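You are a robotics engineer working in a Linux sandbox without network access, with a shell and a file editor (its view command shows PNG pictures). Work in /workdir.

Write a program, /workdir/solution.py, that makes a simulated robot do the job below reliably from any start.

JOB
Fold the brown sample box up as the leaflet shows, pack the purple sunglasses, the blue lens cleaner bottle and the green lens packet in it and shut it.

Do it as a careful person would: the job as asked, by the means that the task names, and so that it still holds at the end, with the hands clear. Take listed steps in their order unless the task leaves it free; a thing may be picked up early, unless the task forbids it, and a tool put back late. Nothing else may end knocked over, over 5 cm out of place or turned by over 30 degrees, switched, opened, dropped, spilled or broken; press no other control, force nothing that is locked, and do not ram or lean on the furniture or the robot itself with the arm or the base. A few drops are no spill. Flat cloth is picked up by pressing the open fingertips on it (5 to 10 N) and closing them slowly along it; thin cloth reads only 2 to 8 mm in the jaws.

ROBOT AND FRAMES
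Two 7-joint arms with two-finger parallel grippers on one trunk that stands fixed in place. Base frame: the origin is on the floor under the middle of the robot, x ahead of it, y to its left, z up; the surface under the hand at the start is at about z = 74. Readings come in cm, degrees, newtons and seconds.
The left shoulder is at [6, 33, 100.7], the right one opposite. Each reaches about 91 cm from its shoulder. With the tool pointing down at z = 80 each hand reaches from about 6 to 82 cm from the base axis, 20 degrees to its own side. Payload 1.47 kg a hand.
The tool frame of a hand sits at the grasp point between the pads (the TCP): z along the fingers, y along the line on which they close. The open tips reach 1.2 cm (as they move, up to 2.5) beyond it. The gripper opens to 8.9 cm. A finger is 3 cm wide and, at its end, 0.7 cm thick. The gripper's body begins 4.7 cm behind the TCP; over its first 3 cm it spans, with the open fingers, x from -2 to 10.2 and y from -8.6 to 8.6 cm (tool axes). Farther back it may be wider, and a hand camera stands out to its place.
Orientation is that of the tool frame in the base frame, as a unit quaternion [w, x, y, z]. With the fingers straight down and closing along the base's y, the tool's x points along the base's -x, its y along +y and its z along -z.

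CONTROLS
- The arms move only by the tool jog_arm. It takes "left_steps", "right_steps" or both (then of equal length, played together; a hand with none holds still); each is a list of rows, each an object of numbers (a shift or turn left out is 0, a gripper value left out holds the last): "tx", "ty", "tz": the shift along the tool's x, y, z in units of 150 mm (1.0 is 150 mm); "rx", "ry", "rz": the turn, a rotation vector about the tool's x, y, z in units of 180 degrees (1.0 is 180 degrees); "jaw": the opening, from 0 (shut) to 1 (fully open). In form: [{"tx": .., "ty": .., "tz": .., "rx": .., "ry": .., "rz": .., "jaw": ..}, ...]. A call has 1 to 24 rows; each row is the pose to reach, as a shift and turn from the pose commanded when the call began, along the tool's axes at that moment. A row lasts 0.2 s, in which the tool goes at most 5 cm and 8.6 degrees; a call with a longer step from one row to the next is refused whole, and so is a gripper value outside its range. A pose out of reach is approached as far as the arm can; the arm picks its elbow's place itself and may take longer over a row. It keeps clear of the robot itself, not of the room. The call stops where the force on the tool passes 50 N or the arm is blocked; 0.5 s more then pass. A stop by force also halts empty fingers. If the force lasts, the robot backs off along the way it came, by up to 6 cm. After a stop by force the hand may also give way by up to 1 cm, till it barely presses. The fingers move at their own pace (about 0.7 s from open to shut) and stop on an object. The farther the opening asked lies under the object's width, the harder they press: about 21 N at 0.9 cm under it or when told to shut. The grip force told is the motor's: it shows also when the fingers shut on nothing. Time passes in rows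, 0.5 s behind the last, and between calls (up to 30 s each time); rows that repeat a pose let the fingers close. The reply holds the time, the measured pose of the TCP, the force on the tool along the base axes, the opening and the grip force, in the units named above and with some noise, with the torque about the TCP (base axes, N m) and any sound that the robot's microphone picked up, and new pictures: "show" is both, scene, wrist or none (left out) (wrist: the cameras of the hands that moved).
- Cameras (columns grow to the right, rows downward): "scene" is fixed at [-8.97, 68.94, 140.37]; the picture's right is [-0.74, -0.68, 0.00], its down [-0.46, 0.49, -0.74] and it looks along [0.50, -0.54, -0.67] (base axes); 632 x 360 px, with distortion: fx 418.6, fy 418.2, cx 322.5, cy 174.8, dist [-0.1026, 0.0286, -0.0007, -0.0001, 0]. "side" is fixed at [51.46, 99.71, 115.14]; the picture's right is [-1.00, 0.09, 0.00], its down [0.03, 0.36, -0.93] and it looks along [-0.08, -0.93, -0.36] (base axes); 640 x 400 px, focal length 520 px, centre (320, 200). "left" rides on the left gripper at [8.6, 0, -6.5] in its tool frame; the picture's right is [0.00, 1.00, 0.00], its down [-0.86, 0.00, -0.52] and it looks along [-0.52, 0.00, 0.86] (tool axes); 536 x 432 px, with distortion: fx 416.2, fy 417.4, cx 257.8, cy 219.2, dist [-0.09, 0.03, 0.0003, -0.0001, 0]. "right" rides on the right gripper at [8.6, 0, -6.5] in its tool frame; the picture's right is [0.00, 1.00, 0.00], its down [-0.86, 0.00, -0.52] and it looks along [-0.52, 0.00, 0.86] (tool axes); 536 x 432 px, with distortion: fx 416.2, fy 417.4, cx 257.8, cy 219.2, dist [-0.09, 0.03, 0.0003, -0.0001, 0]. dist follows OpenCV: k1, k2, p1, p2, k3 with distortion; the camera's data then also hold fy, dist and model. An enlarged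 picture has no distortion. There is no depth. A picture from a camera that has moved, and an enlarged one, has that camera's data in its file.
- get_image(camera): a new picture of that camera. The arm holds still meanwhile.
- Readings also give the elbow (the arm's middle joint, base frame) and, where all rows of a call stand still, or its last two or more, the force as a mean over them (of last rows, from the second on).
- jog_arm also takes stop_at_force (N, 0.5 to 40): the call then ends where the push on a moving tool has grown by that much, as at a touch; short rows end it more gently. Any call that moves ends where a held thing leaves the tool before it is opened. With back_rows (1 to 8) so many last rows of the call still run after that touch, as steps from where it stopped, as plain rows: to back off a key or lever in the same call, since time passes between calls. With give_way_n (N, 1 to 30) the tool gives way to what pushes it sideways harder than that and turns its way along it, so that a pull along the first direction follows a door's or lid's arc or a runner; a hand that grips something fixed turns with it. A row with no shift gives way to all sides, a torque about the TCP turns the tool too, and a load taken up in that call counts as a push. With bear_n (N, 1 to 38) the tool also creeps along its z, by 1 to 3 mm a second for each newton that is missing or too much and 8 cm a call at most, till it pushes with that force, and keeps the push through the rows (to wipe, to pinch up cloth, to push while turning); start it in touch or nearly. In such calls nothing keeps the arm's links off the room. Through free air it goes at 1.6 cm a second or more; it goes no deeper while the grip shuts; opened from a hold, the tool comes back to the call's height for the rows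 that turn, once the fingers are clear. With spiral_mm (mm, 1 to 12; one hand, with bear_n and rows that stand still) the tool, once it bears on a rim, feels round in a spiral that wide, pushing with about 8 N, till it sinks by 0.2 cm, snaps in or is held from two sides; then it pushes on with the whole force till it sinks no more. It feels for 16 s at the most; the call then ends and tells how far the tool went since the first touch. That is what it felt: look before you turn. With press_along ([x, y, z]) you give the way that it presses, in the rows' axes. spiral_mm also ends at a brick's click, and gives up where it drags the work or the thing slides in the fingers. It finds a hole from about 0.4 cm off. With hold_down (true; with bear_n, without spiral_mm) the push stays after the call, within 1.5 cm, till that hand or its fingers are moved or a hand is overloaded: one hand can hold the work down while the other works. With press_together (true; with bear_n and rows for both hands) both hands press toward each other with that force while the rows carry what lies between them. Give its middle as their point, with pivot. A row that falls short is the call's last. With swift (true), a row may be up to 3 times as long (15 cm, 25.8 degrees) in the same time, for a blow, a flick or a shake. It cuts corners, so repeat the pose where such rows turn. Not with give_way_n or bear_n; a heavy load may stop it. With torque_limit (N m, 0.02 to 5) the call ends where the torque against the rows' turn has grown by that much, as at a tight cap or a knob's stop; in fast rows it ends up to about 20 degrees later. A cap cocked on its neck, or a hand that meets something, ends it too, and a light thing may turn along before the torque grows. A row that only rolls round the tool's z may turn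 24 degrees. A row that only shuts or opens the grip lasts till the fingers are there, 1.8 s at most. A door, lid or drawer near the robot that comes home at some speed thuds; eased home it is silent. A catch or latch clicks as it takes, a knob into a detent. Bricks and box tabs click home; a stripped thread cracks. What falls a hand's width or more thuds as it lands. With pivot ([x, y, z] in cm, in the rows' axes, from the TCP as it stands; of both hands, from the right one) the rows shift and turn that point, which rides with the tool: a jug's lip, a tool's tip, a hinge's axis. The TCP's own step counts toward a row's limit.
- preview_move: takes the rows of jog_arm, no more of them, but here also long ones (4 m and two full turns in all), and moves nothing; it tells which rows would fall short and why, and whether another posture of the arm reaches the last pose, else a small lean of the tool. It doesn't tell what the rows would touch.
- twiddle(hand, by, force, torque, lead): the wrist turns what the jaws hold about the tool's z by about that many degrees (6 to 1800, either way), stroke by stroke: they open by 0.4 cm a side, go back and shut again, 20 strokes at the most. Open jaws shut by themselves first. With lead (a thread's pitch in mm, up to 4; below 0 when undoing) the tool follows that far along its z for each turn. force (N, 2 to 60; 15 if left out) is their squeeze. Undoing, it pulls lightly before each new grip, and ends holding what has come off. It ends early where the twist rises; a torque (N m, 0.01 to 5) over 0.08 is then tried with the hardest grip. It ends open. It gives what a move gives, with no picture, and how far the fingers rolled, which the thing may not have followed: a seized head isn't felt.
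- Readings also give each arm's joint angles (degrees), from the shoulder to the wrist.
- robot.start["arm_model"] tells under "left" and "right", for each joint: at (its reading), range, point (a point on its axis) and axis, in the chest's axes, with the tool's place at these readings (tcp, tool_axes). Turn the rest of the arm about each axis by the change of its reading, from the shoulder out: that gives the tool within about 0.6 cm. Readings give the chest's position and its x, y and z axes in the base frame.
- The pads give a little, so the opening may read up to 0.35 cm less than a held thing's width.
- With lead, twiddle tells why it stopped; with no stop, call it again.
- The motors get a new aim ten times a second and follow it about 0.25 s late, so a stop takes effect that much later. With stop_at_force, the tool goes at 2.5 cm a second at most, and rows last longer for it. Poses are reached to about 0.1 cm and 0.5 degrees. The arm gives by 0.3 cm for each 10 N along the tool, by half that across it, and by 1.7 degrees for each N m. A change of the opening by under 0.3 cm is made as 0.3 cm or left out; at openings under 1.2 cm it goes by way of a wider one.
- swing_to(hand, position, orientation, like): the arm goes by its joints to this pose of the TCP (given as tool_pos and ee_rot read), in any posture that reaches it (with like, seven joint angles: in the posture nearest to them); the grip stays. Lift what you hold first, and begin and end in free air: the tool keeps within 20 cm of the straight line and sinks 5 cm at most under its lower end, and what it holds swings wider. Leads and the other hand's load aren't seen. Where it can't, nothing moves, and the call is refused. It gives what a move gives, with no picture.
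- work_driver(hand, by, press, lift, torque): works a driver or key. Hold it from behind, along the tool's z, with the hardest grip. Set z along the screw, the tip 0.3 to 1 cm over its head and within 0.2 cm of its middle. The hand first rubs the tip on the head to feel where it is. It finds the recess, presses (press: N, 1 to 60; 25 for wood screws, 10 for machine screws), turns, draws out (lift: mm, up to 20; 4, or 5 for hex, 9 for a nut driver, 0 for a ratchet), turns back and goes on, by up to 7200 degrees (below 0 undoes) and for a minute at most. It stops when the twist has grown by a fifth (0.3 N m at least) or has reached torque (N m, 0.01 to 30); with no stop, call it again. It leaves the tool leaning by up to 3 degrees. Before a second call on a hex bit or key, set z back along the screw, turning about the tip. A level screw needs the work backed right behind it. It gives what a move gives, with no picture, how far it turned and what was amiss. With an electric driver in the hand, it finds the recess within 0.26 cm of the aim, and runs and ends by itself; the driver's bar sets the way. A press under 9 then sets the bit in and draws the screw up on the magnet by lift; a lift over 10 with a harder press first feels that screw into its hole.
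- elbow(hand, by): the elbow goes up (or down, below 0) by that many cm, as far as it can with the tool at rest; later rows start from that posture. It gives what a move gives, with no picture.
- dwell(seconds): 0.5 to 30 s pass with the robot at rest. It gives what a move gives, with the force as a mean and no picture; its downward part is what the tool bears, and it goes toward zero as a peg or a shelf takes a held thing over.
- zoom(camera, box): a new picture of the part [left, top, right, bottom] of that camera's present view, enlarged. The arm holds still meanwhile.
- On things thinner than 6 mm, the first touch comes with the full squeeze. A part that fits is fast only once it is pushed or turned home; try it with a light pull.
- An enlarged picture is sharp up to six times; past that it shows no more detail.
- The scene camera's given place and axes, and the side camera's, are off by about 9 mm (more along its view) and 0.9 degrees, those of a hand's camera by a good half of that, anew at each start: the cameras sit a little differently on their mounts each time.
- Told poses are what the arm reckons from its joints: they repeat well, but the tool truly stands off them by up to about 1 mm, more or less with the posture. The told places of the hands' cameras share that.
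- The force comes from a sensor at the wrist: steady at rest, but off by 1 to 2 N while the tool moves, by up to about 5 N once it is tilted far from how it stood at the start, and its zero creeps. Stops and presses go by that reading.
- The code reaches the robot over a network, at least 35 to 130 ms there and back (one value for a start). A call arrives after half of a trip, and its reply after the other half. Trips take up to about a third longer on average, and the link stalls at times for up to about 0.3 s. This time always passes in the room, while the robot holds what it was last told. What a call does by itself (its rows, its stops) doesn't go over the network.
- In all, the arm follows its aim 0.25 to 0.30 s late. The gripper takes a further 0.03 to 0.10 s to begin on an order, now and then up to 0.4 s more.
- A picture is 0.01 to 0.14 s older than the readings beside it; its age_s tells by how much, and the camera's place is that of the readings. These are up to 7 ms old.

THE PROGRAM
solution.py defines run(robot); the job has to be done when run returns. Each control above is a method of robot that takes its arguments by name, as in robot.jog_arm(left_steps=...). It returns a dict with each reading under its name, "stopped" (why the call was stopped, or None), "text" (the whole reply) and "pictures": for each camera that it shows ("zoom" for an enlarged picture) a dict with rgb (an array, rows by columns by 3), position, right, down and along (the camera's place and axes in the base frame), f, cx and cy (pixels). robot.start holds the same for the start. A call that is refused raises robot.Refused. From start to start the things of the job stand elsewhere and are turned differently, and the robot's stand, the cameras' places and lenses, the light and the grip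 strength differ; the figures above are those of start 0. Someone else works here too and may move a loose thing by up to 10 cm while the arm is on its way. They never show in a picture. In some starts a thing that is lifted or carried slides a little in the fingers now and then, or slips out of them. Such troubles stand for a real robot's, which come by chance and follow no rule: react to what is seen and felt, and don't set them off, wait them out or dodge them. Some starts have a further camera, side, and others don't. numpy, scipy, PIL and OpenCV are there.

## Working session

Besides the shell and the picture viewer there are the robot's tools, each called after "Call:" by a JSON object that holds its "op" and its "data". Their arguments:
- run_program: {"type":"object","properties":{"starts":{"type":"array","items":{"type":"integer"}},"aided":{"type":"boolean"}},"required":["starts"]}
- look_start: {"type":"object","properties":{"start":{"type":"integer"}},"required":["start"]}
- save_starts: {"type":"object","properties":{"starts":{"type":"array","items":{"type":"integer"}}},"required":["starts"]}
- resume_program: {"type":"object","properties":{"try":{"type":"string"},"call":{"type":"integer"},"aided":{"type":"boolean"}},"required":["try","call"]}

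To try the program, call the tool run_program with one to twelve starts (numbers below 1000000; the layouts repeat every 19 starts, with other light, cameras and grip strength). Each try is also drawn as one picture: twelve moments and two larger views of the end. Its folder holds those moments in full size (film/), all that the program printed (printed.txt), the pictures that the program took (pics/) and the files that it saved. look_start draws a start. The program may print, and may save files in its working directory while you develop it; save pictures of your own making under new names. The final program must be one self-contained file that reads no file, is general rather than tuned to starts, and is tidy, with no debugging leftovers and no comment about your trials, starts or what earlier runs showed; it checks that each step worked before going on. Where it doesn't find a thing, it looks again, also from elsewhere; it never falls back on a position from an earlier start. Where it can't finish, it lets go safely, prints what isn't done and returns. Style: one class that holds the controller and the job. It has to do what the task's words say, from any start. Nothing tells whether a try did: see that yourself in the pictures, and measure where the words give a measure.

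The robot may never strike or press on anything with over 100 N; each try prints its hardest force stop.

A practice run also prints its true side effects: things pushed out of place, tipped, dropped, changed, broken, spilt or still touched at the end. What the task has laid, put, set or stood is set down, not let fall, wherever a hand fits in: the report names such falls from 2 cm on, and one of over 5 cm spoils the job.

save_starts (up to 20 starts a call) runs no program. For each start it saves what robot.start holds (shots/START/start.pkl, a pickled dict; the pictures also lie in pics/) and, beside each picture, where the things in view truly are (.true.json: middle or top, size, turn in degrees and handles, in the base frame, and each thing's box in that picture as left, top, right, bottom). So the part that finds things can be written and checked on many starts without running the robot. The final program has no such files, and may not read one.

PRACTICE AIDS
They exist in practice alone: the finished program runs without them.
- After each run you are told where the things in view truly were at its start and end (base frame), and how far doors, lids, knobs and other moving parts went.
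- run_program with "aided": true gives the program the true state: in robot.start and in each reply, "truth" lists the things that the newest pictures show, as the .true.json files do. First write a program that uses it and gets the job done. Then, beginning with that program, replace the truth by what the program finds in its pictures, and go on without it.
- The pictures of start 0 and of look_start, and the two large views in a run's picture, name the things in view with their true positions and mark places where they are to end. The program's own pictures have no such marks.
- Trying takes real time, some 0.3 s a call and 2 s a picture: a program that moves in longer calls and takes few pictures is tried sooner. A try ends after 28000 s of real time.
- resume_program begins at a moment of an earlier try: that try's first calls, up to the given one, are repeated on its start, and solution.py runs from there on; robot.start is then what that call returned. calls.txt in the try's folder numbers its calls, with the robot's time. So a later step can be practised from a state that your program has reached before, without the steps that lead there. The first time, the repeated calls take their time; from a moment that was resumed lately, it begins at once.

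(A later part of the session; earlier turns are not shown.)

```bash
cd /workdir && cat src/f_tray.py src/g_lid.py
```

```text
    # ---------------------------------------------------------------- folding the tray of the box

    def pin(self, hand, point, toward, lean):
        """Press the floor down at a point, with no push to the side."""
        rotation = down(toward, toward, lean)
        above, near, close, on = (self.pose(point + Z * (CARD + height), rotation, tip(rotation, -Z)) for height in (12, 5.5, 1, 0))
        self.travel(hand, above)
        self.go(hand, near)
        self.ease(hand, close)
        self.settle(hand)
        zero = self.force(hand)
        inward = unit((self.arms[hand]['point'][0] - on[0]) * (1, 1, 0))
        self.go(hand, on, (on[0] - 0.8 * Z + 0.3 * inward, None, None), step=0.4)
        self.bear(hand, 28, (self.force(hand) - zero) * (1, 1, 0) / 20)

    def hold_floor(self, hand, point, toward=None, lean=22):
        """Pin the floor down with one hand while the other, from above, checks that the box has stayed."""
        self.pin(hand, point, SIDE_OF[hand] * X if toward is None else toward, lean)
        self.confirm(OTHER[hand])

    def fold_side(self, hand):
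        """Raise a side wall by its edge and bend it well past upright, so that it stays standing."""
        outward, name = SIDE_OF[hand] * X, f'{hand} side'

        def nose(distance, height, lean=0):
            rotation = down(Y, outward, lean)
            return self.pose(distance * outward + height * Z, rotation, tip(rotation, -outward))

        self.hold_floor(OTHER[hand], -3.9 * outward, lean=15)
        self.go(hand, nose(14.6, 12), nose(14.6, 1))
        zero = self.force(hand)
        level = self.touch(hand, nose(14.6, -1), 2) - 1
        self.go(hand, nose(14.6, level + 0.4))
        self.settle(hand)
        if self.box[name] < 6:
            self.go(hand, nose(14.2, level - 0.1), nose(13.0, level - 0.1), step=0.4)
            radius = 3.88 - np.clip((12.5 - self.felt(hand, zero) @ (outward - 0.5 * Z)) / 14, -0.1, 0.5)
            self.note('push', level, radius, self.felt(hand, zero))
            self.go(hand, *[nose(9.12 + radius * cos(angle), level + 4.2 * sin(angle)) for angle in (0, 2, 5, 10, 15, 22, 30, 35)])
            caught = self.felt(hand, zero) @ outward > 4
            self.note('prised', name, self.felt(hand, zero))
            self.go(hand, nose(12.8, level + 1), nose(15, level + 1), nose(14.3, level + 0.1))
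            if not caught:
                raise RuntimeError(f'the finger slid over the edge of the {name}')

        def rising(angle):
            distance = 9.12 + 4.53 * cos(angle) + 0.15 * sin(angle) - np.interp(angle, [10, 45, 90], [0.45, 0.3, 0.1])
            return nose(distance, level + max(0.1, 4.53 * sin(angle) - 0.15 * cos(angle) - 0.5), angle / 9)

        def bending(angle):
            return nose(9.12 + 3.7 * cos(angle) + 0.15 * sin(angle), 0.15 + 3.7 * sin(angle) - 0.15 * cos(angle), 15)

        self.go(hand, *map(rising, (8, 14, 22, 30, 40, 50, 60, 70, 80, 90)), *map(bending, np.linspace(95, 162, 9)))
        self.note('bent', name, f'{hand} front ear', f'{hand} back ear', self.felt(hand, zero))
        self.wait(6)
        self.go(hand, *map(bending, np.linspace(162, 60, 8)), nose(12.5, 3.5, 15), nose(12.5, 14, 15))
        self.lift(OTHER[hand], by=14)
        self.box.update({name: 88.0, f'{hand} front ear': -18.0, f'{hand} back ear': -18.0})

    def fold_ear(self, hand, end):
        """Sweep an ear round its upright crease and squeeze it toward its side wall, which the other finger backs."""
        sx, sy, name = SIDE_OF[hand], 1 if end == 'back' else -1, f'{hand} {end} ear'
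        clearance = 0.8 + 4.6 * max(cos(self.box[f'{hand} side']), 0)

        def behind(angle, gap=0, rise=0):
            rotation = turn(-X, 11 * (sy < 0)) @ down(Y, sx * X, np.interp(angle, [45, 85], [9, 0]))
            radius, height = np.interp(angle, [40, 130], [4.3, 3.2]), np.interp(angle, [70, 120], [1.1, 2])
            along, across = vec(sin(angle), cos(angle)), vec(-cos(angle), sin(angle))
            thickness = (np.array([(0, -1.5), (0.6, -1.5), (1.28, -0.75), (1.28, 0.75)]) @ -across).max()
            inward, onward = radius * along + (CARD / 2 + thickness + gap) * across
            onward += 0.7 * (sy < 0) * np.interp(angle, [40, 80, 95, 130], [0, 1, 1, 0.3])
            opening = max(inward + 0.25 + np.interp(angle, [100, 125], [clearance, 0]), 1.4)
            return self.pose(vec(sx * (9.12 - inward), sy * (7.1 + onward), height + rise), rotation,
                             vec(0, -sx * opening / 2, reach(opening)), opening)

        first, last = min(self.box[name], 65) - 5, 158 if end == 'back' else 142
        self.go(hand, behind(first, 1.5, 7), behind(first, 1.5), *map(behind, np.linspace(first, 85, 9)), behind(85))
        self.note('ear85', name, f'{hand} side')
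        self.go(hand, *map(behind, np.linspace(95, last, 7)))
        self.note('ear', name, f'{hand} side')
        self.wait(6)
        self.go(hand, *map(behind, np.linspace(last, 70, 8)), behind(70, 0.5), behind(70, 0.5, 7))
        self.box[name] = 0.6 * last

    def fold_ears(self, hand, goals):
        self.hold_floor(OTHER[hand], -3 * SIDE_OF[hand] * X)
        for name, angle in goals.items():
            if self.box[name] < angle:
                self.fold_ear(hand, name.split()[1])
        self.lift(*HANDS, by=10)

    def fold_sides(self):
        for hand in HANDS:
            self.achieve({f'{hand} side': 65}, self.fold_side, hand)
        for hand in HANDS:
            goals = {f'{hand} front ear': 76, f'{hand} back ear': 85}
            self.achieve(goals, self.fold_ears, hand, goals)

    def pinch(self, hand, point, rotation, opening=4.5):
        """Take hold of a standing wall from above while the other hand checks that the box has stayed."""
        self.travel(hand, self.pose(point + 10 * Z, rotation, opening=opening))
        self.go(hand, self.pose(vec(*point[:2], 5.7), rotation, opening=opening))
        self.ease(hand, self.pose(point, rotation, opening=opening))
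        self.confirm(OTHER[hand])
        self.go(hand, self.pose(point, rotation))

    def slide(self, hand, point, rotation, place):
        """Slide the box by its pinched wall to a place (x, y, yaw)."""
        poses = []
        for between in np.linspace([self.box[key] for key in ('x', 'y', 'yaw')], place, 5)[1:].tolist():
            self.box.update(zip(('x', 'y', 'yaw'), between))
            poses.append(self.pose(point + 0.1 * Z, rotation))
        self.go(hand, *poses, step=1.5)

    def let_go(self, hand, opening=4.5):
        self.go(hand, (None, None, opening))
        self.lift(hand, by=10)

    def lift_front(self):
        """Raise the front panels by their edge, which lies just beyond the table's, with one finger's pad."""
        def pad(angle, gap=0, rise=0):
            rotation = down(-X, -Y, 8 if gap else np.interp(angle, [0, 20], [8, 16]))
            press, depth = np.interp(angle, [0, 10, 30, 60], [0.65, 0.8, 0.6, 0.3]) - gap, np.interp(angle, [15, 45], [0.75, 1.5])
            edge = vec(0.8, press - 7.4 - 9.7 * cos(angle) - 0.15 * sin(angle), 0.15 + 9.7 * sin(angle) + rise)
            return self.pose(edge, rotation, vec(0, -FULL_OPEN / 2, reach(FULL_OPEN) - depth), FULL_OPEN)

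        place, wall = vec(self.table_edge + 15.6, np.clip(18, self.work[1] - 3, self.work[1]), -90), vec(9.12, 0, 2)
        if abs(self.box['x'] - place[0]) > 0.4 or abs(self.box['y'] - place[1]) > 2 or abs(self.box['yaw'] + 90) > 2.5:
            self.stand_off('left', max(place[1] - self.box['y'], 0))
            self.pinch('right', wall, down(Y))
            self.slide('right', wall, down(Y), place)
            self.let_go('right')
            self.inspect()
        self.hold_floor('left', *FRONT_HOLD)
        first = self.box['front']
        self.swing('right', pad(first, 1.2, 12))
        self.go('right', pad(first, 1.2, 1.5))
        rise = self.touch('right', pad(first, 1.2), 2)
        self.go('right', pad(first, 1.2, rise), pad(first, 0, rise), step=0.3)
        self.note('set', rise, 'front', 'rim', 'inner')
        self.go('right', *[pad(first + angle, 0, rise) for angle in (0.5, 1, 1.8, 2.8, 4, 6, 9, 13, 18)])
        self.note('rising', 'front', 'rim', 'inner')
        self.go('right', *map(pad, np.linspace(first + 22, first + 36, 4)))
        self.note('rising', 'front', 'rim', 'inner')
        self.go('right', *map(pad, np.linspace(first + 43, 80, 6)))
        self.note('risen', 'front', 'rim', 'inner')
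        self.wait(3)
        self.go('right', *map(pad, (70, 60, 50)), pad(42, 2), pad(42, 2, 8))
        self.lift('left', by=14)
        self.box['front'] = 40.0

    def astride(self, y, z, opening=0):
        """The right hand over the front wall, with the pad that is nearer to the lid at this place."""
        return self.pose(vec(5, y - opening / 2, z), down(-X), opening=opening)

    def roll_front(self):
        """Stand the front wall up and roll its inner half over the ears, till its tabs meet the floor."""
        def rising(angle, gap=0, rise=0):
            press = np.interp(angle, [10, 45, 75, 90], [0.4, 0.3, 0.17, 0.15]) - gap
            height = 9.7 * sin(angle) - 0.15 * cos(angle) - np.interp(angle, [60, 90], [2.2, 1.7]) + rise
            return self.astride(press - 8.68 - 9.7 * cos(angle) - 0.15 * sin(angle), height)

        def tipping(angle):
            radius, thickness = 3.3 + angle / 120, 0.15 + max(0.68 * cos(angle) - 0.9 * sin(angle), 0)
            return self.astride(radius * sin(angle) - thickness * cos(angle) - 8, radius * cos(angle) + thickness * sin(angle) + 4.68)

        def lowering(angle):
            radius = np.interp(angle, [0, 55], [2.7, 3.9])
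            y = radius * cos(angle) + 0.15 * sin(angle) - 6.75
            return self.astride(y, 4.65 - radius * sin(angle) + 0.15 * cos(angle), min(7.55 + y + max(0.6 - angle / 100, 0), 4.2))

        names = ('front', 'rim', 'inner', 'right side', 'left front ear', 'right front ear')
        first = self.box['front'] - 4
        self.travel('right', rising(first, 2, 10))
        self.go('right', rising(first, 2), *map(rising, np.linspace(first, 75, 6)), *map(rising, (80, 85, 90)))
        self.note('risen', *names)
        self.go('right', *map(tipping, (8, 15, 22, 30, 40, 50, 60, 70, 80)))
        self.note('tipped', *names)
        self.go('right', *[self.astride(-4.1 - opening / 15, 5.45, opening) for opening in (0, 0.7, 1.4, 2.1, 2.8, 3.5, 4.2, 4.2)])
        self.note('opened', *names)
        self.go('right', *map(lowering, (0, 10, 20, 30, 40, 50, 58, 64, 64)))
        self.note('low', *names)

    def close_front(self):
        """Pinch the two walls together while rising, which eases the tabs over the floor."""
        for _ in range(4):
            self.go('right', *[self.astride(gap - 7.7, z, gap)[:2] + (gap - 0.5,)
                               for gap, z in ((2.5, 1.2), (2.3, 1.35), (2.0, 1.5), (1.7, 1.65))], step=0.15)
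            self.go('right', *[self.astride(-6.6, z, 1.1)[:2] + (0,) for z in (1.8, 2.3, 2.3, 1.9)], step=0.15)
            self.note('shut', 'front', 'rim', 'inner', self.opening('right'))
            if self.opening('right') < 1.07:
                break
            self.loosen_front()
        if not 0.85 < self.opening('right') < 1.07:
            raise RuntimeError('the inner wall did not come to lie against the front wall')

    def loosen_front(self):
        self.go('right', *[self.astride(-5.1, z, 2.5) for z in (1.9, 1.9, 1.1)])

    def press_rim(self):
        """Press the pinched front wall's rim and ease the pinch, so that the tabs click into their slots."""
        rotation, clicks = down(Y, -X, 50), self.clicks
        above = self.pose(vec(-15, -3, 10), rotation)
        rim = [self.pose(vec(x, -6.9, z), rotation, tip(rotation, -Z))
               for x, z in ((-11, 7), (-7, 5.8), (-7, 4.7), (-7, 4.4), (-7, 4.1))]
        self.go('left', above, rim[0])
        self.ease('left', rim[1])
        self.settle('left')
        self.go('left', *rim[2:], step=0.2)
        for opening in (1.3, 1.6, 0, 1.3):
            self.go('right', *[(None, None, opening)] * 3)
            self.note('ease', self.clicks, 'front', 'rim', 'inner')
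            if self.clicks >= clicks + 2:
                break
        self.go('left', *rim[1::-1], above)

    def lock_front(self):
        self.hold_floor('left', *FRONT_HOLD)
        clicks = self.clicks
        self.roll_front()
        for again in range(3):
            if again:
                self.pin('left', *FRONT_HOLD)
                self.loosen_front()
            self.close_front()
            self.lift('left')
            self.press_rim()
            if self.clicks >= clicks + 2:
                break
        self.let_go('right', 3.6)
        self.box.update(LOCKED)

    def fold_front(self):
        self.achieve({'front': 22}, self.lift_front)
        self.achieve({'front': 80}, self.lock_front)
        self.box.update(LOCKED)
        self.locked = set(LOCKED)

    # ---------------------------------------------------------------- folding the lid

    def packing_place(self):
        """Where both hands reach all of the lid and nothing is in its way."""
        return vec(max(min(38, self.room_ahead - 30.5), self.table_edge + 9.3), self.work[1] - 3, -90)

    def raise_back(self):
        """Tip the box by its front wall to get a finger under the lid, and sweep the back wall up with it."""
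        wall, upright, level = vec(0, -7.08, 1.6), down(-X), tool(vec(sin(65), 0, -cos(65)), Z)

        def tipped(angle, rise=0.1):
            edge = vec(0, -7.55, 0)
            return self.pose(edge + turn(X, angle) @ (wall - edge) + rise * Z, turn(X, angle) @ upright)

        def under(angle):
            point, _, inner = on_lid(angle, 0, 9.3)
            return self.pose(point - inner * (CARD / 2 + girth(level, inner)) + vec(-9.5, 0, -1.3), level)

        self.stand_off('left', max(self.packing_place()[1] - self.box['y'], 0))
        self.pinch('right', wall, upright)
        self.slide('right', wall, upright, self.packing_place())
        self.swing('left', self.pose(vec(-19, 20, 9), level))
        self.go('right', *map(tipped, (2, 6, 11, 16)))
        self.note('tipped', 'back', 'lid', self.opening('right'))
        self.go('left', *[self.pose(vec(x, 20, 2.6), level) for x in (-16, -9.5)])
        self.go('right', *map(tipped, (11, 6, 2)), tipped(0, -0.15))
        self.note('down', 'back', 'lid', 'left wing')
        self.go('left', *map(under, np.linspace(25, 93, 9)))
        self.note('swept', 'back', 'lid', 'left wing')
        self.wait(6)
        self.go('left', *map(under, np.linspace(93, 38, 6)), self.pose(vec(-18, 20, 9), level), self.pose(vec(-19, 12, 20), level))
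        self.let_go('right')
        self.box.update(back=40.0, lid=3.0)

    def bend_wing(self, hand):
        """Stand the lid up by a wing, pinch the wing and turn it in past square."""
        outward, rest = SIDE_OF[hand] * X, min(self.box['back'], 38)

        def around(angle=0, back=88, tilt=88, depth=2.5, opening=0, behind=0):
            _, along, inner = on_lid(tilt)
            wing, face = outward * cos(angle) + inner * sin(angle), inner * cos(angle) - outward * sin(angle)
            point = on_lid(back, 0, 12)[0] + 8.7 * outward + 2.9 * wing - depth * along
            return self.pose(point + face * (max(opening - CARD, 0) / 2 - behind),
                             tool(-along * cos(20) - wing * sin(20), -wing), opening=opening)

        self.swing(hand, around(0, rest, 65, -4, 8))
        self.go(hand, around(0, rest, 65, 3.6, 8),
                *[around(0, back, np.interp(back, [38, 80], [65, 88]), np.interp(back, [45, 88], [4.2, 2.5]), 8)
                  for back in np.linspace(rest + 8, 88, 6)],
                *[around(opening=opening) for opening in (6.5, 5, 3.5, 2, 0, 0)])
        self.note('pinched', 'back', 'lid', f'{hand} wing', self.opening(hand))
        self.go(hand, *map(around, (3, 8, 15, 30, 45, 60, 75, 90, 105, 118, 100, 80, 60)))
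        self.go(hand, *[around(60, depth=depth, opening=4, behind=1.85) for depth in (2.5, 2.5, -7)])
        self.note('bent', 'back', 'lid', f'{hand} wing')
        self.box[f'{hand} wing'] = 60.0

    def crease_wing(self, hand):
        """Squeeze a bent wing flat against the lid, so that it stays turned in past square."""
        outward, rest = SIDE_OF[hand] * X, min(self.box['back'], 38) - 8

        def astride(angle=180, opening=None, back=88, away=0):
            half = (180 - angle) / 2
            _, along, inner = on_lid(np.interp(back, [rest, 80], [rest + 28, 88]))
            across, ridge = outward * sin(half) + inner * cos(half), outward * cos(half) - inner * sin(half)
            opening = 5.2 * sin(half) + CARD * cos(half) if opening is None else opening
            point, upward, _ = on_lid(back, 0, np.interp(back, [40, 88], [8.8, 10.3]))
            point += 6.1 * outward + away * (outward + upward / 3) - inner * CARD / 2 + across * opening / 2
            return self.pose(point, tool(-along * cos(25) - ridge * sin(25), -ridge), vec(1.5, 0, reach(opening)), opening)

        position, rotation, opening = astride(180, 8, rest, 7)
        self.swing(hand, (position + 7 * Z, rotation, opening))
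        self.go(hand, (position, rotation, opening), *[astride(180, 8, back) for back in np.linspace(rest, 88, 8)])
        self.go(hand, *[astride(*values) for values in ((130, 8), (80, 7.5), (50, 7), (42, 6), (42, 5.2))],
                *map(astride, (*range(50, 171, 10), 178, 178)))
        self.note('creased', 'back', 'lid', f'{hand} wing', self.opening(hand))
        self.wait(0.5)
        if 0.48 < self.opening(hand) < 0.85:
            self.box[f'{hand} wing'] = 95.0
            self.locked.add(f'{hand} wing')
        self.go(hand, *[astride(180, opening) for opening in (2, 3.5, 5, 6.5)],
                *[astride(180, 6.5, back) for back in (75, 60, 45, rest + 3)], astride(180, 6.5, rest + 3, 7))
        self.lift(hand, by=8)

    def bend_flap(self):
        """Stand the lid up by its flap, pinch the flap and bend it about half way, as it is to be tucked in."""
        rest = min(self.box['back'], 38) - 8

        def around(back=88, tilt=88, depth=2.7, opening=0, behind=0):
            _, along, inner = on_lid(tilt)
            point = on_lid(back, 0, 13.77)[0] + (min(depth, 0) - 3) * X + (3.36 - depth) * along
            return self.pose(point + inner * (max(opening - CARD, 0) / 2 - behind), tool(X * sin(30) - along * cos(30), -along),
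                             vec(1.5, 0, reach(opening)), opening)

        self.hold_floor('right', vec(2.5, -1, 0))
        self.swing('left', around(rest + 8, rest + 32, -4, 8))
        self.go('left', around(rest, rest + 28, -1, 8, 1.5), around(rest, rest + 28, 3.6, 8),
                *[around(back, np.interp(back, [rest, 80], [rest + 28, 88]), np.interp(back, [40, 88], [4, 2.7]), 8)
                  for back in np.linspace(rest + 8, 88, 7)],
                *[around(opening=opening) for opening in (6.5, 5, 3.5, 2, 0, 0)])
        self.note('pinched', 'back', 'lid', 'flap', self.opening('left'))
        self.go('left', *[around(88 - 53 * part, 88 + 50 * part) for part in (0.03, 0.08, 0.15, 0.3, 0.45, 0.6, 0.7, 0.8, 0.9, 1)])
        self.note('bent', 'back', 'lid', 'flap')
        self.go('left', around(40, 90))
        self.go('left', *[around(40, 90, depth, 4, 1.85) for depth in (2.7, 2.7, -7)])
        self.lift('right', by=14)
        self.box['flap'] = 50.0

    def fold_wing(self, hand):
        self.hold_floor(OTHER[hand], vec(-2.5 * SIDE_OF[hand], -1, 0), lean=28)
        if self.box[f'{hand} wing'] < 35:
            self.bend_wing(hand)
        self.crease_wing(hand)
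        self.lift(OTHER[hand], by=14)

    def fold_lid(self):
        self.achieve({'back': 28}, self.raise_back)
        for hand in ('right', 'left'):
            self.achieve({f'{hand} wing': 87}, self.fold_wing, hand)
        self.achieve({'flap': 30}, self.bend_flap)
```

```bash
cd /workdir && cat src/h_pack.py src/i_shut.py src/k_note.py src/dbg.py src/t3.py src/t4.py; cat tools/b.sh tools/final.py tools/sum.py tools/tr.py tools/pics.py tools/off.py tools/ed.py
```

```text
    # ---------------------------------------------------------------- packing

    def find(self, view, good):
        """Where a view shows one of the goods: its middle on the table's plane and the way its length runs."""
        def from_above(image, points, height):
            return sample(image, self.project(view, points + Z * (self.box['z'] + height)))

        own = coloured(view, good)
        pale = view['lit'] * (1 - view['table']) * np.clip(1.8 - 6 * np.linalg.norm(view['tints'], axis=2), 0, 0.7)
        density = from_above(cv2.blur(own * view['lit'], (5, 5)), GRID, good.heights[1])
        density *= (np.abs(GRID[..., 0] - self.table_edge - 23) < 24) & (GRID[..., 1] < 50)
        _, most, _, (column, row) = cv2.minMaxLoc(cv2.GaussianBlur(density, (0, 0), 3 / CELL))
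        if most < 0.012:
            return None
        offsets = np.arange(-130, 131) / 10
        patch = GRID[row, column] + np.stack(np.meshgrid(offsets, offsets, [0.0], indexing='ij'), -1)[:, :, 0]
        glare = pale * (good.cap == 0)
        plan = np.min([np.maximum(main_hull(from_above(own, patch, height) > 0.5), from_above(glare, patch, height))
                       for height in good.heights], 0)
        plan = cv2.GaussianBlur(plan, (0, 0), 3)

        def match(yaw):
            shape = draw((161, 161), [rectangle(good.length, good.width) @ turn(Z, yaw).T[:, 1::-1] * 10 + 80])
            _, inside, _, (j, i) = cv2.minMaxLoc(cv2.matchTemplate(plan, np.float32(shape), cv2.TM_CCORR))
            return inside / shape.sum(), yaw, i + 80, j + 80

        yaw = max(map(match, range(0, 180, 10)))[1]
        score, yaw, i, j = max(map(match, range(yaw - 7, yaw + 8)))
        self.score = score, most
        if score < 0.55:
            return None
        middle, along = patch[i, j], turn(Z, yaw) @ X
        if good.cap:
            spots = np.linspace((good.length / 2 + 0.5) * along, (good.length / 2 + good.cap - 0.5) * along, 9)
            along = along * max((1, -1), key=lambda sign: from_above(pale, middle + sign * spots[None], 2).mean())
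        return middle + Z * self.box['z'], along

    def locate(self, name, guess=None):
        """Find one of the goods and end hovering over it. Returns its middle, its direction and the last view."""
        good = GOODS[name]
        for lookout in (None, (45, -22), (54, -14), (42, -4), (50, -25)):
            if lookout:
                self.swing('right', (vec(*lookout, self.box['z'] + 41), down(-Y), FULL_OPEN))
                guess = self.find(self.look('right'), good)
            for _ in range(3):
                if guess is None:
                    break
                middle, along = guess
                camera = along * np.sign(along @ vec(cos(35), -sin(35), 0))
                self.swing('right', (middle + 3.5 * camera + 19 * Z, down(camera), FULL_OPEN))
                view = self.look('right')
                guess = self.find(view, good)
                self.seen(name, guess)
                if guess and np.linalg.norm(guess[0] - middle) < 1.5 and abs(guess[1] @ camera) > cos(10):
                    return guess[0], guess[1] * (1 if good.cap else np.sign(guess[1] @ camera)), view
        raise RuntimeError(f'the {name} could not be found')

    def seat(self, good):
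        """Where one of the goods belongs: its middle and its direction."""
        origin, axes = self.frame()
        return origin + axes @ good.place, axes @ good.way

    def misplacement(self, good, middle, along):
        """How far the ends of one of the goods are from where they belong."""
        place, way = self.seat(good)
        return max(np.linalg.norm(middle - place + end * (along - way)) for end in (-good.length / 2, good.length / 2))

    def plan_grip(self, good, middle, along, view):
        """The hand's places, each (x, y, azimuth of its camera), for taking one of the goods and for leaving it."""
        def room(grip):
            points = np.array([[middle + (grip + step) * along + side * (good.width / 2 + gap) * np.cross(Z, along) + 1.5 * Z
                                for step in np.linspace(-1.6, 1.6, 9)] for side in (-1, 1) for gap in (0.8, 1.2, 1.6)])
            x, y, _ = np.moveaxis((points - origin) @ axes, -1, 0)
            walls = (np.abs(x) < 9.5) & (np.abs(y) < 7.8) & ((np.abs(x) > 8.9) | (y < -6.5) | (np.abs(x) > 3.8) & (y > 6.7))
            free = sample(view['card'] + view['table'], self.project(view, points))
            return (free - 5 * walls).mean() - 0.05 * abs(grip - good.grips[0]) / good.length

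        origin, axes = self.frame()
        grip, sign = max(good.grips, key=room), np.sign(along @ self.aim['right'][1][:, 0])
        return [vec(*(point + grip * direction)[:2], azimuth(sign * direction)) for point, direction in ((middle, along), self.seat(good))]

    def over(self, good, place, height, opening=None):
        """The right hand's pose at a place, with the fingertips this high over the table."""
        height += self.box['z'] + reach(opening or good.width)
        return vec(*place[:2], height), down(turn(Z, place[2]) @ X), opening

    def take(self, good, place):
        """Grip one of the goods low down and lightly. Returns the fingertips' height."""
        self.go('right', *[self.over(good, place, height, good.width + 1.1) for height in (14, 5.7)])
        level = self.touch('right', self.over(good, place, -0.6, good.width + 1.1)) - 0.6
        if level > 1.1:
            raise RuntimeError('a finger came down on something')
        self.go('right', self.over(good, place, level + 0.3))
        for squeeze in (0.5, 0.85, 1.2, 1.55):
            self.go('right', (None, None, good.width - squeeze))
            if self.grip() > 7:
                break
        self.note('gripped', level, self.opening('right'), self.grip())
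        if self.grip() < 7 or self.opening('right') > good.width + 0.5:
            raise RuntimeError('the grip missed')
        self.carrying = True
        return level + 0.3

    def set_down(self, good, place, level):
        """Lower what is held until it rests. Returns whether that was at about the expected level."""
        short = self.touch('right', self.over(good, place, level - 1))
        self.note('set down', short - 1, self.opening('right'))
        return short < 2.3

    def transfer(self, good, start, end):
        """Carry one of the goods round the lid and over the side wall, and set it down; back again if it does not fit."""
        level, onward = self.take(good, start), self.frame()[1] @ Y
        beside = start + onward * ((end - start) @ onward) + Z * (end - start)
        route = [self.over(good, place, 10) for place in (*np.linspace(start, beside, 3), end)]
        self.go('right', self.over(good, start, level + 0.5), *route, step=3)
        self.note('carried', self.opening('right'), self.grip())
        if self.grip() > 3 and not self.set_down(good, end, level - 0.2):
            self.go('right', *route[::-1], step=3)
            self.set_down(good, start, level)
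        self.carrying = False
        self.go('right', (None, None, good.width + 0.8))
        self.lift('right', by=self.box['z'] + 19 - self.measured('right')[0][2])

    def fetch_box(self):
        """Slide the box back to the packing place by its front wall."""
        hand, wall, place = 'left' if self.box['y'] > 12 else 'right', vec(0, -7.08, 3.2), self.packing_place()
        self.stand_off(OTHER[hand], max((self.box['y'] - place[1]) * SIDE_OF[OTHER[hand]], 0))
        self.pinch(hand, wall, down(SIDE_OF[hand] * X), 3)
        self.slide(hand, wall, down(SIDE_OF[hand] * X), place)
        self.let_go(hand, 3)

    def watch_box(self):
        """With the left hand out of the way, make sure that the box stands at the packing place."""
        for _ in range(5):
            miss = vec(self.box['x'], self.box['y'], self.box['yaw']) - self.packing_place()
            if np.linalg.norm(miss * (1, 1, 0.25)) > 2:
                self.attempt(self.fetch_box)
            else:
                self.stand_off('left')
                with suppress(RuntimeError):
                    return self.confirm('left')
            self.inspect()
        raise RuntimeError('the box could not be kept within reach')

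    def pack(self, name, packed=False):
        """Bring one of the goods to its place in the box. Returns whether it had to be moved."""
        good = GOODS[name]
        for attempt in range(7):
            self.watch_box()
            middle, along, view = self.locate(name, self.seat(good) if packed or attempt else None)
            self.note('misplaced', self.misplacement(good, middle, along))
            if self.misplacement(good, middle, along) < 0.7 + 0.07 * attempt + 0.2 * packed:
                return attempt > 0
            self.attempt(self.transfer, good, *self.plan_grip(good, middle, along, view))
        raise RuntimeError(f'the {name} could not be put into the box')

    def pack_goods(self):
        for name in GOODS:
            self.pack(name)
        for _ in range(3):
            if not any([self.pack(name, packed=True) for name in GOODS]):
                return
        raise RuntimeError('the goods do not lie side by side in the box')

    # ---------------------------------------------------------------- shutting

    def behind_lid(self, back, lid, distance, x, slope, lean, opening, gap=0):
        """The left hand with its nearer finger against the outside of the lid and the other behind the back wall."""
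        upward = vec(0, cos(slope), sin(slope))
        rotation = tool(X * sin(lean) - upward * cos(lean), upward)
        near = np.sign(rotation[:, 1] @ np.cross(X, upward))
        point, along, inner = on_lid(back, lid, distance)
        finger = FINGER * (1, near, 1) @ rotation.T
        finger = finger[finger[:, 0] + x > -8.85]
        heights = finger @ inner
        contact = np.average(finger @ along, weights=np.exp(4 * heights))
        return self.pose(point + x * X - inner * (heights.max() + CARD / 2 + gap) - along * contact, rotation,
                         vec(0, near * opening / 2, reach(opening)), opening)

    def tuck_lid(self):
        """Swing the lid down with the left hand while the right holds the box and then guides the flap in."""
        def rim(y, z):
            return self.pose(vec(0, y, z), turn(Y, 25) @ down(-Y, -Y, 33), vec(-0.3, -0.6, reach(0)))

        def guide(y, z, x=1):
            return self.pose(vec(x, y, z), down(-Y), vec(-1.5, 0, reach(4)), 4)

        def clamp(lid, slope, opening=7.6, gap=0):
            return self.behind_lid(90.5, lid, 6.5, 1, slope, 48, opening, gap)

        names = 'back', 'lid', 'flap', 'left wing', 'right wing'
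        rest = min(self.box['back'], 38) - 12
        self.swing('right', rim(-9.5, 13))
        self.go('right', rim(-7.55, 6.5))
        self.ease('right', rim(-7.55, 5.3))
        self.go('right', *[rim(-7.55, 4.73)] * 2, step=0.3)
        self.bear('right', 15)
        self.confirm('left')
        position, rotation, _ = self.behind_lid(rest, 0, 7, -5.5, 90, 62, 0)
        aside = self.frame()[1] @ -X
        self.swing('left', (position + 10 * aside + 5 * Z, rotation, 0))
        self.go('left', (position + 7 * aside, None, None), (position, None, None),
                *[self.behind_lid(back, 0, distance, -5.5, 90, 62, 0) for back, distance in np.linspace((rest + 7, 7), (90, 8), 7)])
        self.note('up', *names)
        self.go('left', *[self.behind_lid(91, *values) for values in (
            (10, 8, -5.5, 84, 61, 0), (18, 8, -5.5, 74, 60, 0), (24, 7.8, -5, 64, 57, 0), (30, 7.5, -4, 58, 54, 0),
            (34, 7.2, -2.5, 55, 50, 0), (38, 7, -1, 55, 48, 0), (40, 6.8, 0, 50, 48, 2), (42, 6.6, 0.5, 48, 48, 4),
            (44, 6.5, 1, 47, 48, 6), (46, 6.5, 1, 47, 48, 7.6))], clamp(52, 50), clamp(57, 52), clamp(61, 54))
        self.note('61', *names)
        self.go('right', rim(-7.55, 5.4), rim(-10.5, 5.8))
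        self.settle('right')
        self.go('left', clamp(66, 55), clamp(70.5, 57))
        self.note('70', *names)
        self.go('right', guide(-10, 6.8))
        self.go('right', *[guide(*point) for point in ((-9.3, 6.6), (-8.4, 5.85), (-7.6, 5.2), (-6.8, 5.1), (-6.1, 5.1))], step=0.4)
        self.note('guided', *names)
        self.move({'left': [clamp(lid, slope, 7.4) for lid, slope in ((76, 60), (80, 63), (84, 66))],
                   'right': [guide(y, 5.1) for y in (-6.2, -6.5, -6.7)]}, step=0.2)
        self.note('84', *names)
        self.go('right', guide(-7.5, 5.2), guide(-11, 6), guide(-11, 14, 9))
        self.go('left', *[clamp(lid, slope, 7.4) for lid, slope in ((87, 68), (90, 70), (92, 70), (92, 70))])
        self.note('pressed', *names)
        self.go('left', *[clamp(90, 70, 7.8, gap) for gap in (0.5, 1.5, 12)])
        self.note('released', *names)
        self.stand_off('left')
        self.box.update(back=88.0, lid=92.0, flap=87.0)

    def shut(self):
        for _ in range(4):
            self.watch_box()
            self.attempt(self.tuck_lid)
            self.inspect('back', 'lid')
            self.note('lid tip', on_lid(self.box['back'], self.box['lid'], 13.77)[0])
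            if self.box['back'] > 80 and on_lid(self.box['back'], self.box['lid'], 13.77)[0][2] < 6.2:
                return
        raise RuntimeError('the lid does not stay shut')

    # ---------------------------------------------------------------- the job

    def run(self):
        steps = [(self.lay_out, 'laying the flat box out'), (self.fold_sides, 'folding the side walls and their ears'),
                 (self.fold_front, 'locking the front wall'), (self.fold_lid, 'folding the back wall and the lid'),
                 (self.pack_goods, 'packing the sunglasses, the bottle and the packet'), (self.shut, 'shutting the lid')]
        for index, (step, _) in enumerate(steps):
            if not self.attempt(step):
                print('Not done:', '; '.join(what for _, what in steps[index:]))
                return
        print('The box is folded, packed and shut.')
    def note(self, *words):
        pass

    def seen(self, *what):
        pass


import pickle, os, sys, time, traceback
np.set_printoptions(precision=2,suppress=True,linewidth=170)
class Dev(BoxJob):
    def __init__(s,robot):
        s.out={'log':[],'pics':[]}; s.T={}; s.keep(robot.start)
        if 'left_width' not in robot.start:
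            robot.start={**robot.start,**robot.dwell(seconds=0.5)}
        super().__init__(robot)
    def say(s,*a):
        with open('log.txt','a') as f: print(*a,file=f)
    def keep(s,r):
        s.out['log'].append({k:v for k,v in r.items() if k not in ('pictures','arm_model')})
        for t in r.get('truth') or []: s.T[t['name'].replace('brown sample box ','')]=dict(t,clock=r.get('clock'))
    def call(s,control,**a):
        r=super().call(control,**a); s.keep(r); s.out['log'][-1]['control']=control
        for k,p in (r.get('pictures') or {}).items(): s.out['pics'].append(dict(p,camera=k,truth=dict(s.T),n=len(s.out['log'])-1,tag=getattr(s,'tag',''),box=dict(s.box)))
        x=s.extra()
        if x and not ('stop_at_force' in a and 'changed by as much' in x) and 'bear_n' not in a and control=='jog_arm' or (control=='swing_to' and r['stopped']): s.say('   !!',len(s.out['log'])-1,x[:160])
        return r
    def extra(s):
        return ' | '.join(l for l in s.state['text'].split('\n') if l and not l.startswith(('clock','left_','right_','chest')) and 'joints allow' not in l and 'stops so far' not in l)
    def err(s):
        b=s.T.get('brown sample box')
        if not b: return ''
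        yaw=b['yaw']; l,r=s.T.get('left side'),s.T.get('right side')
        return f"e({s.box['x']-b['centre'][0]:.2f},{s.box['y']-b['centre'][1]:.2f},{wrap(s.box['yaw']-yaw):.1f})"+(f" tilt{b['tilt']}" if b['tilt'] else '')
    def Fb(s,h): return (s.frame()[1].T@s.force(h)).round(0).astype(int)
    def note(s,*w):
        o=' '.join((f"{short(x)}={s.T[NAMES[x]]['now']:.0f}" if NAMES[x] in s.T else x+'=?') if isinstance(x,str) and x in NAMES else str(np.round(x,2 if np.ndim(x)==0 else 1) if not isinstance(x,str) else x) for x in w)
        s.say(f"{len(s.out['log'])-1} t{s.state['clock']:.0f} {o} L{s.Fb('left')} R{s.Fb('right')} {s.err()}")
    def fit(s,views,spread,*a,**k):
        q=super().fit(views,spread,*a,**k)
        s.say(f"  fit#{len(s.out['pics'])-1} {q:.2f} {s.err()}",' '.join(f"{short(k)}={s.box[k]:.0f}/{s.T[NAMES[k]]['now'] if NAMES[k] in s.T else -99:.0f}" for k in spread if k in NAMES)); return q
    def seen(s,k,f):
        t=s.T.get(TN[k])
        if f is None or not t: return s.say('  seen',k,None if f is None else 'no truth')
        e=(f[0]+f[1]*GOODS[k].cap/2-t['centre'])@np.array([f[1],np.cross(Z,f[1])]).T; a=np.degrees(np.arctan2(f[1][1],f[1][0]))-t['yaw']-(0 if k=='sunglasses' else 90)
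        o,A=s.frame(); b=s.T['brown sample box']; tb=(vec(*t['centre'])-b['centre'])@turn(Z,b['yaw'])
        s.say(f"  seen#{len(s.out['pics'])-1} {k} err({e[0]:.2f},{e[1]:.2f},{wrap(a,180):.0f}) score {s.score[0]:.2f} {s.score[1]:.2f} true in box {tb.round(1)} yaw {wrap(t['yaw']-b['yaw'],180):.0f} tilt {t['tilt']}")
    def checkpoint(s,name):
        s.out.setdefault('cp',{})[name]=(len(s.out['log'])-1+s.out.get('base',0),pickle.dumps({k:v for k,v in vars(s).items() if k not in('robot','out','state')})); s.say('CHECKPOINT',name,s.out['cp'][name][0])
    def restore(s,run,name):
        import glob
        n,b=pickle.load(open(glob.glob(f'/workdir/runs/{run}/out.pkl')[0],'rb'))['cp'][name]; T=s.T; vars(s).update(pickle.loads(b)); s.T.update(T); s.out['base']=n
TN={'sunglasses':'purple sunglasses','bottle':'blue lens cleaner bottle','packet':'green lens packet'}
NAMES={'front':'front wall','rim':'wall top','inner':'inner wall','back':'back wall','lid':'lid','flap':'lid flap',**{f'{h} wing':f'{h} lid wing' for h in HANDS},**{k:k for k in PANELS if 'side' in k or 'ear' in k}}
def short(k): return ''.join(w[0] for w in k.split()) if ' ' in k else k
def run(robot):
    d=Dev(robot)
    try: main(d)
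    except Exception as e: d.say(traceback.format_exc()[-600:]); print(repr(e))
    finally: pickle.dump(d.out,open('out.pkl','wb'))
STAGES=('lay_out','fold_sides','fold_front','fold_lid','pack_goods','shut')
def main(d):
    for st in STAGES:
        d.tag=st; getattr(d,st)(); d.checkpoint(st)
    print('DONE')
def main(d):
    d.settle(*HANDS)
    d.say(d.T.get('green lens packet'))
    for w in (5.0,4.9,4.85,4.8,4.75,4.7,4.65,4.6,4.55,4.5,4.4,4.3):
        d.go('right',(None,None,5.4)); d.go('right',(None,None,w)); a=(d.opening('right'),d.state['right_grasp_force']); d.wait(0.7)
        d.say(w,a,d.opening('right'),d.state['right_grasp_force'],d.extra())
        if d.state['right_grasp_force']>24: break
    d.go('right',(None,None,5.6))
    for w in (5.3,5.0,4.7,4.4):
        d.go('right',(None,None,w)); d.say('step',w,d.opening('right'),d.state['right_grasp_force'],d.extra())
#!/bin/bash
cd /workdir; cat src/[a-k]_*.py src/dbg.py src/$1.py > solution.py; python3 -m py_compile solution.py
"""final.py [target]: the clean program"""
import glob,re,sys
s=''.join(open(f).read() for f in sorted(glob.glob('/workdir/src/[a-j]_*.py')))
s=''.join(l for l in s.splitlines(True) if not re.match(r"\s*(self\.note\(|self\.seen\(|names = \(?'|self\.score = )",l))
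s=s.rstrip('\n')+'\n\n\ndef run(robot):\n    BoxJob(robot).run()\n'
compile(s,'solution.py','exec'); assert 'note' not in s
open(sys.argv[1] if len(sys.argv)>1 else '/workdir/solution.py','w').write(s); print(len(s.splitlines()),'lines, longest',max(map(len,s.splitlines())))
"""sum.py RUNGLOB [extra regex]: anomalies in the logs"""
import sys,glob,re
for run in sorted(glob.glob(f'/workdir/runs/{sys.argv[1]}'),key=lambda s:int(s.split('start')[-1])):
    L=open(run+'/log.txt').read().split('\n'); print('==',run.split('/')[-1],' '.join(l.split()[-1] for l in L if l.startswith('CHECK')),'drags',sum('dragged' in l for l in L),'pinches',sum(' shut front' in l for l in L),'grips',sum('gripped' in l for l in L),'tucks',sum(' guided' in l for l in L))
    stage=0
    for l in L:
        bad='TROUBLE' in l or 'refused' in l or 'Error' in l or ('!!' in l and 'click' not in l)
        if l.startswith('CHECK'): stage+=1
        m=re.match(r'  fit#\d+ ([\d.]+) e\(([-\d.]+),([-\d.]+),([-\d.]+)\)',l)
        if m and stage:
            q,x,y,a=map(float,m.groups()); bad|=q<0.85 or max(abs(x),abs(y))>0.4 or abs(a)>1.6 or any(abs(int(u)-int(v))>8 and int(v)>-99 for u,v in re.findall(r'=(-?\d+)/(-?\d+)',l))
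        m=re.search(r'err\(([-\d.]+),([-\d.]+),([-\d.]+)\)',l)
        if m: x,y,a=map(float,m.groups()); bad|=max(abs(x),abs(y))>0.45 or abs(a)>5
        if bad or (len(sys.argv)>2 and re.search(sys.argv[2],l)): print(re.sub('; the commanded pose.*?one|approached as far as the arm can: ','',l)[:170])
"""tr.py RUN from to [truth names]"""
import pickle,sys,glob,numpy as np
o=pickle.load(open(glob.glob(f'/workdir/runs/{sys.argv[1]}/out.pkl')[0],'rb'))
f=lambda v:'('+','.join(f'{x:.1f}' for x in v)+')' if v is not None else ''
for i,r in list(enumerate(o['log']))[int(sys.argv[2]):int(sys.argv[3])]:
    if r.get('control')=='get_image': continue
    t={x['name']:x for x in r.get('truth') or []}
    ex=' '.join(f"{k}:{f(x['centre'])}{x.get('yaw',x.get('now')):.0f}/{x.get('tilt','')}" for k in sys.argv[4:] for n,x in t.items() if n.endswith(k))
    print(i,(r.get('control') or '')[:5],r.get('clock'),'L'+f(r.get('left_tool_pos')),r.get('left_width'),'R'+f(r.get('right_tool_pos')),r.get('right_width'),ex,(r.get('stopped') or '')[:40])
"""pics.py RUNGLOB cols scale [regex on 'camera:tag'] [slice]"""
import sys,pickle,cv2,glob,re
sys.path.insert(0,'/workdir/tools')
from mont import mont
ims=[];ls=[]
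for run in sorted(glob.glob(f'/workdir/runs/{sys.argv[1]}'),key=lambda s:int(s.split('start')[-1])):
    o=pickle.load(open(run+'/out.pkl','rb'))
    for i,p in enumerate(o['pics']):
        l=f"{run.split('start')[-1]}#{i} {p['camera']}:{p['tag']}"
        if re.search(sys.argv[4] if len(sys.argv)>4 else '.',l): ims.append(p['rgb'][:,:,::-1].copy()); ls.append(l)
if len(sys.argv)>5: s=eval('slice('+sys.argv[5]+')'); ims=ims[s]; ls=ls[s]
cv2.imwrite('/workdir/tmp/v.png',mont(ims,int(sys.argv[2]),float(sys.argv[3]),ls)); print(len(ims))
"""offline helpers"""
import pickle,glob,sys,time
sys.path.insert(0,'/workdir/tools'); from mont import mont
exec(''.join(open(f).read() for f in sorted(glob.glob('/workdir/src/[a-k]_*.py'))))
np.set_printoptions(precision=2,suppress=True,linewidth=170)
def runs(g): return sorted(glob.glob('/workdir/runs/'+g),key=lambda s:(s.split('/')[-1][:3],int(s.split('start')[-1])))
class Off(BoxJob):
    def __init__(s,run):
        s.o=pickle.load(open(run+'/out.pkl','rb')); s.n=int(run.split('start')[-1])
        class R: start=pickle.load(open(f'/workdir/shots/{s.n%19}/start.pkl','rb'))
        super().__init__(R)
    def view(s,i):
        p=s.o['pics'][i]; s.call=lambda *a,**k:{'pictures':{p['camera']:p}}; v=s.look(p['camera']); v['truth']=p['truth']; return v
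    def overlay(s,v,search=3,k=2):
        im=cv2.resize(np.clip(v['rgb'],0,255).astype(np.uint8)[:,:,::-1],None,fx=k,fy=k,interpolation=cv2.INTER_CUBIC)
        P=lambda q:tuple(int(round((c+0.5)*k-0.5)) for c in q)
        for q in s.outline(v)[2]: cv2.circle(im,P(q),1,(0,0,255),-1)
        m=s.match_edges(v,search)
        if m:
            for q in m['targets']: cv2.circle(im,P(q),1,(255,0,0),-1)
        return im
def save(ims,cols,scale=1,labels=None): cv2.imwrite('/workdir/tmp/v.png',mont(ims,cols,scale,labels))
def edit(path,*pairs):
    s=open('/workdir/src/'+path).read()
    for a,b in pairs:
        if isinstance(a,tuple):
            i=s.index(a[0]); j=s.index(a[1],i) if a[1] else len(s); s=s[:i]+b+s[j:]
        else:
            assert s.count(a)==1,(path,a,s.count(a)); s=s.replace(a,b)
    open('/workdir/src/'+path,'w').write(s)
```

```bash
cd /workdir && python3 tools/final.py tmp/final0.py; sed -n '/CHECKPOINT fold_sides/,$p' runs/055_start23/log.txt | cut -c1-220 | head -70
```

```text
1343 lines, longest 139
CHECKPOINT fold_sides 106
  fit#22 1.00 e(0.34,0.06,0.0) 
  fit#24 0.99 e(0.33,0.04,0.1) ls=90/88 lfe=84/84 lbe=102/93 rs=90/89 rfe=84/85 rbe=98/94
  fit#25 0.99 e(0.37,-0.02,0.2) 
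129 t263 set 0.06 front=0 rim=0 inner=-0 L[-2 -3 28] R[ 1 -8  0] e(0.17,0.08,0.2)
130 t265 rising front=10 rim=9 inner=8 L[-1 -1 28] R[ 2 -7  0] e(0.07,0.08,0.2)
131 t267 rising front=23 rim=14 inner=12 L[-2 -1 27] R[ 1 -5  1] e(0.07,-0.02,0.2)
132 t269 risen front=77 rim=8 inner=7 L[-2 -1 28] R[ 0 -2  1] e(0.07,0.08,0.2)
  fit#27 1.00 e(0.33,0.05,0.4) front=40/41 ls=89/87 lfe=85/85 lbe=96/93 rs=88/87 rfe=84/85 rbe=98/94
  fit#28 0.98 e(0.36,0.02,0.4) 
148 t300 risen front=89 rim=5 inner=4 rs=86 lfe=90 rfe=90 L[-1 -3 28] R[ 1 -1  0] e(0.26,0.02,0.4)
149 t303 tipped front=91 rim=64 inner=13 rs=87 lfe=90 rfe=93 L[ 0 -3 27] R[ 0 -3  3] e(0.26,0.12,0.4)
150 t305 opened front=90 rim=69 inner=10 rs=87 lfe=90 rfe=92 L[-1 -3 27] R[1 1 3] e(0.26,0.12,0.4)
151 t307 low front=91 rim=98 inner=47 rs=90 lfe=90 rfe=92 L[-1 -3 27] R[ 1 -4  9] e(0.26,0.12,0.4)
153 t312 shut front=88 rim=80 inner=86 1.66 L[ 0 -3 28] R[-5  4 -4] e(0.16,0.12,-0.6) tilt1
   !! 154 stopped in row 2 (left hand): the force on the tool passed its limit at 50 N (the readings are from after the stop); the commanded pose is now the measured one
154 t313 TROUBLE lock_front stopped in row 2 (left hand): the force on the tool passed its limit at 50 N (the readings are from after the stop); the commanded pose is now the measured one L[-1 -1  2] R[1 2 2] e(0.46,0.12
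  fit#30 0.89 e(0.31,0.06,-0.3) front=90/51 ls=92/89 lfe=85/87 lbe=87/85 rs=90/89 rfe=84/86 rbe=98/94
CHECKPOINT fold_front 163
  fit#31 0.74 e(-3.42,-0.02,-0.2) 
174 t352 tipped back=-0 lid=0 0.5 L[0 0 0] R[1 0 2] e(-3.60,0.00,0.0)
176 t355 down back=-0 lid=0 lw=0 L[0 0 0] R[-1  0  5] e(-4.20,-0.20,0.0)
177 t357 swept back=-0 lid=0 lw=0 L[0 0 0] R[-1  0  5] e(-4.20,-0.20,0.0)
  fit#33 0.97 e(0.39,0.04,-0.0) back=-0/-0 lid=0/0 lbe=89/85 rbe=100/94
  fit#34 0.99 e(0.40,0.03,-0.1) 
198 t403 tipped back=-0 lid=0 0.0 L[0 0 0] R[0 1 0] e(-2.20,-0.20,0.0)
200 t406 down back=-0 lid=0 lw=0 L[0 0 0] R[0 0 0] e(-2.20,-0.20,0.0)
201 t409 swept back=-0 lid=0 lw=0 L[0 0 0] R[0 0 0] e(-2.20,-0.20,0.0)
  fit#36 0.99 e(0.28,0.13,-0.2) back=-1/-0 lid=1/0 lbe=88/85 rbe=100/94
  fit#37 1.00 e(0.34,0.11,-0.3) 
222 t455 tipped back=-0 lid=0 0.0 L[0 0 0] R[0 0 1] e(-0.90,-0.10,0.0)
224 t458 down back=-0 lid=0 lw=0 L[0 0 0] R[0 0 0] e(-0.80,-0.20,0.0)
225 t460 swept back=-0 lid=0 lw=0 L[0 0 0] R[0 0 0] e(-0.80,-0.20,0.0)
  fit#39 0.99 e(0.33,0.06,-0.1) back=-1/-0 lid=1/0 lbe=87/85 rbe=100/94
  fit#40 0.99 e(0.39,-0.01,-0.1) 
246 t506 tipped back=-0 lid=0 0.0 L[0 0 0] R[0 0 0] e(-0.30,-0.20,0.0)
248 t509 down back=-0 lid=0 lw=0 L[0 0 0] R[0 1 0] e(-0.40,-0.20,0.0)
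249 t511 swept back=-0 lid=0 lw=0 L[0 0 0] R[0 0 0] e(-0.40,-0.20,0.0)
  fit#42 0.99 e(0.28,0.12,-0.2) back=-1/-0 lid=1/0 lbe=87/85 rbe=100/94
  fit#43 0.99 e(0.34,0.09,-0.2) 
270 t557 tipped back=-0 lid=0 0.0 L[0 0 0] R[0 0 1] e(0.10,-0.20,0.0)
272 t559 down back=-0 lid=0 lw=0 L[0 0 0] R[0 0 0] e(0.00,-0.30,0.0)
273 t562 swept back=-0 lid=0 lw=0 L[0 0 0] R[0 0 0] e(0.00,-0.30,0.0)
  fit#45 0.99 e(0.32,0.08,-0.2) back=-1/-0 lid=1/0 lbe=88/85 rbe=100/94
Traceback (most recent call last):
  File "solution.py", line 1439, in run
    try: main(d)
         ~~~~^^^
  File "solution.py", line 1445, in main
    d.tag=st; getattr(d,st)(); d.checkpoint(st)
              ~~~~~~~~~~~~~^^
  File "solution.py", line 1130, in fold_lid
    self.achieve({'back': 28}, self.raise_back)
    ~~~~~~~~~~~~^^^^^^^^^^^^^^^^^^^^^^^^^^^^^^^
  File "solution.py", line 667, in achieve
    raise RuntimeError(f'the {short[0]} does not stay folded')
RuntimeError: the back does not stay folded
```

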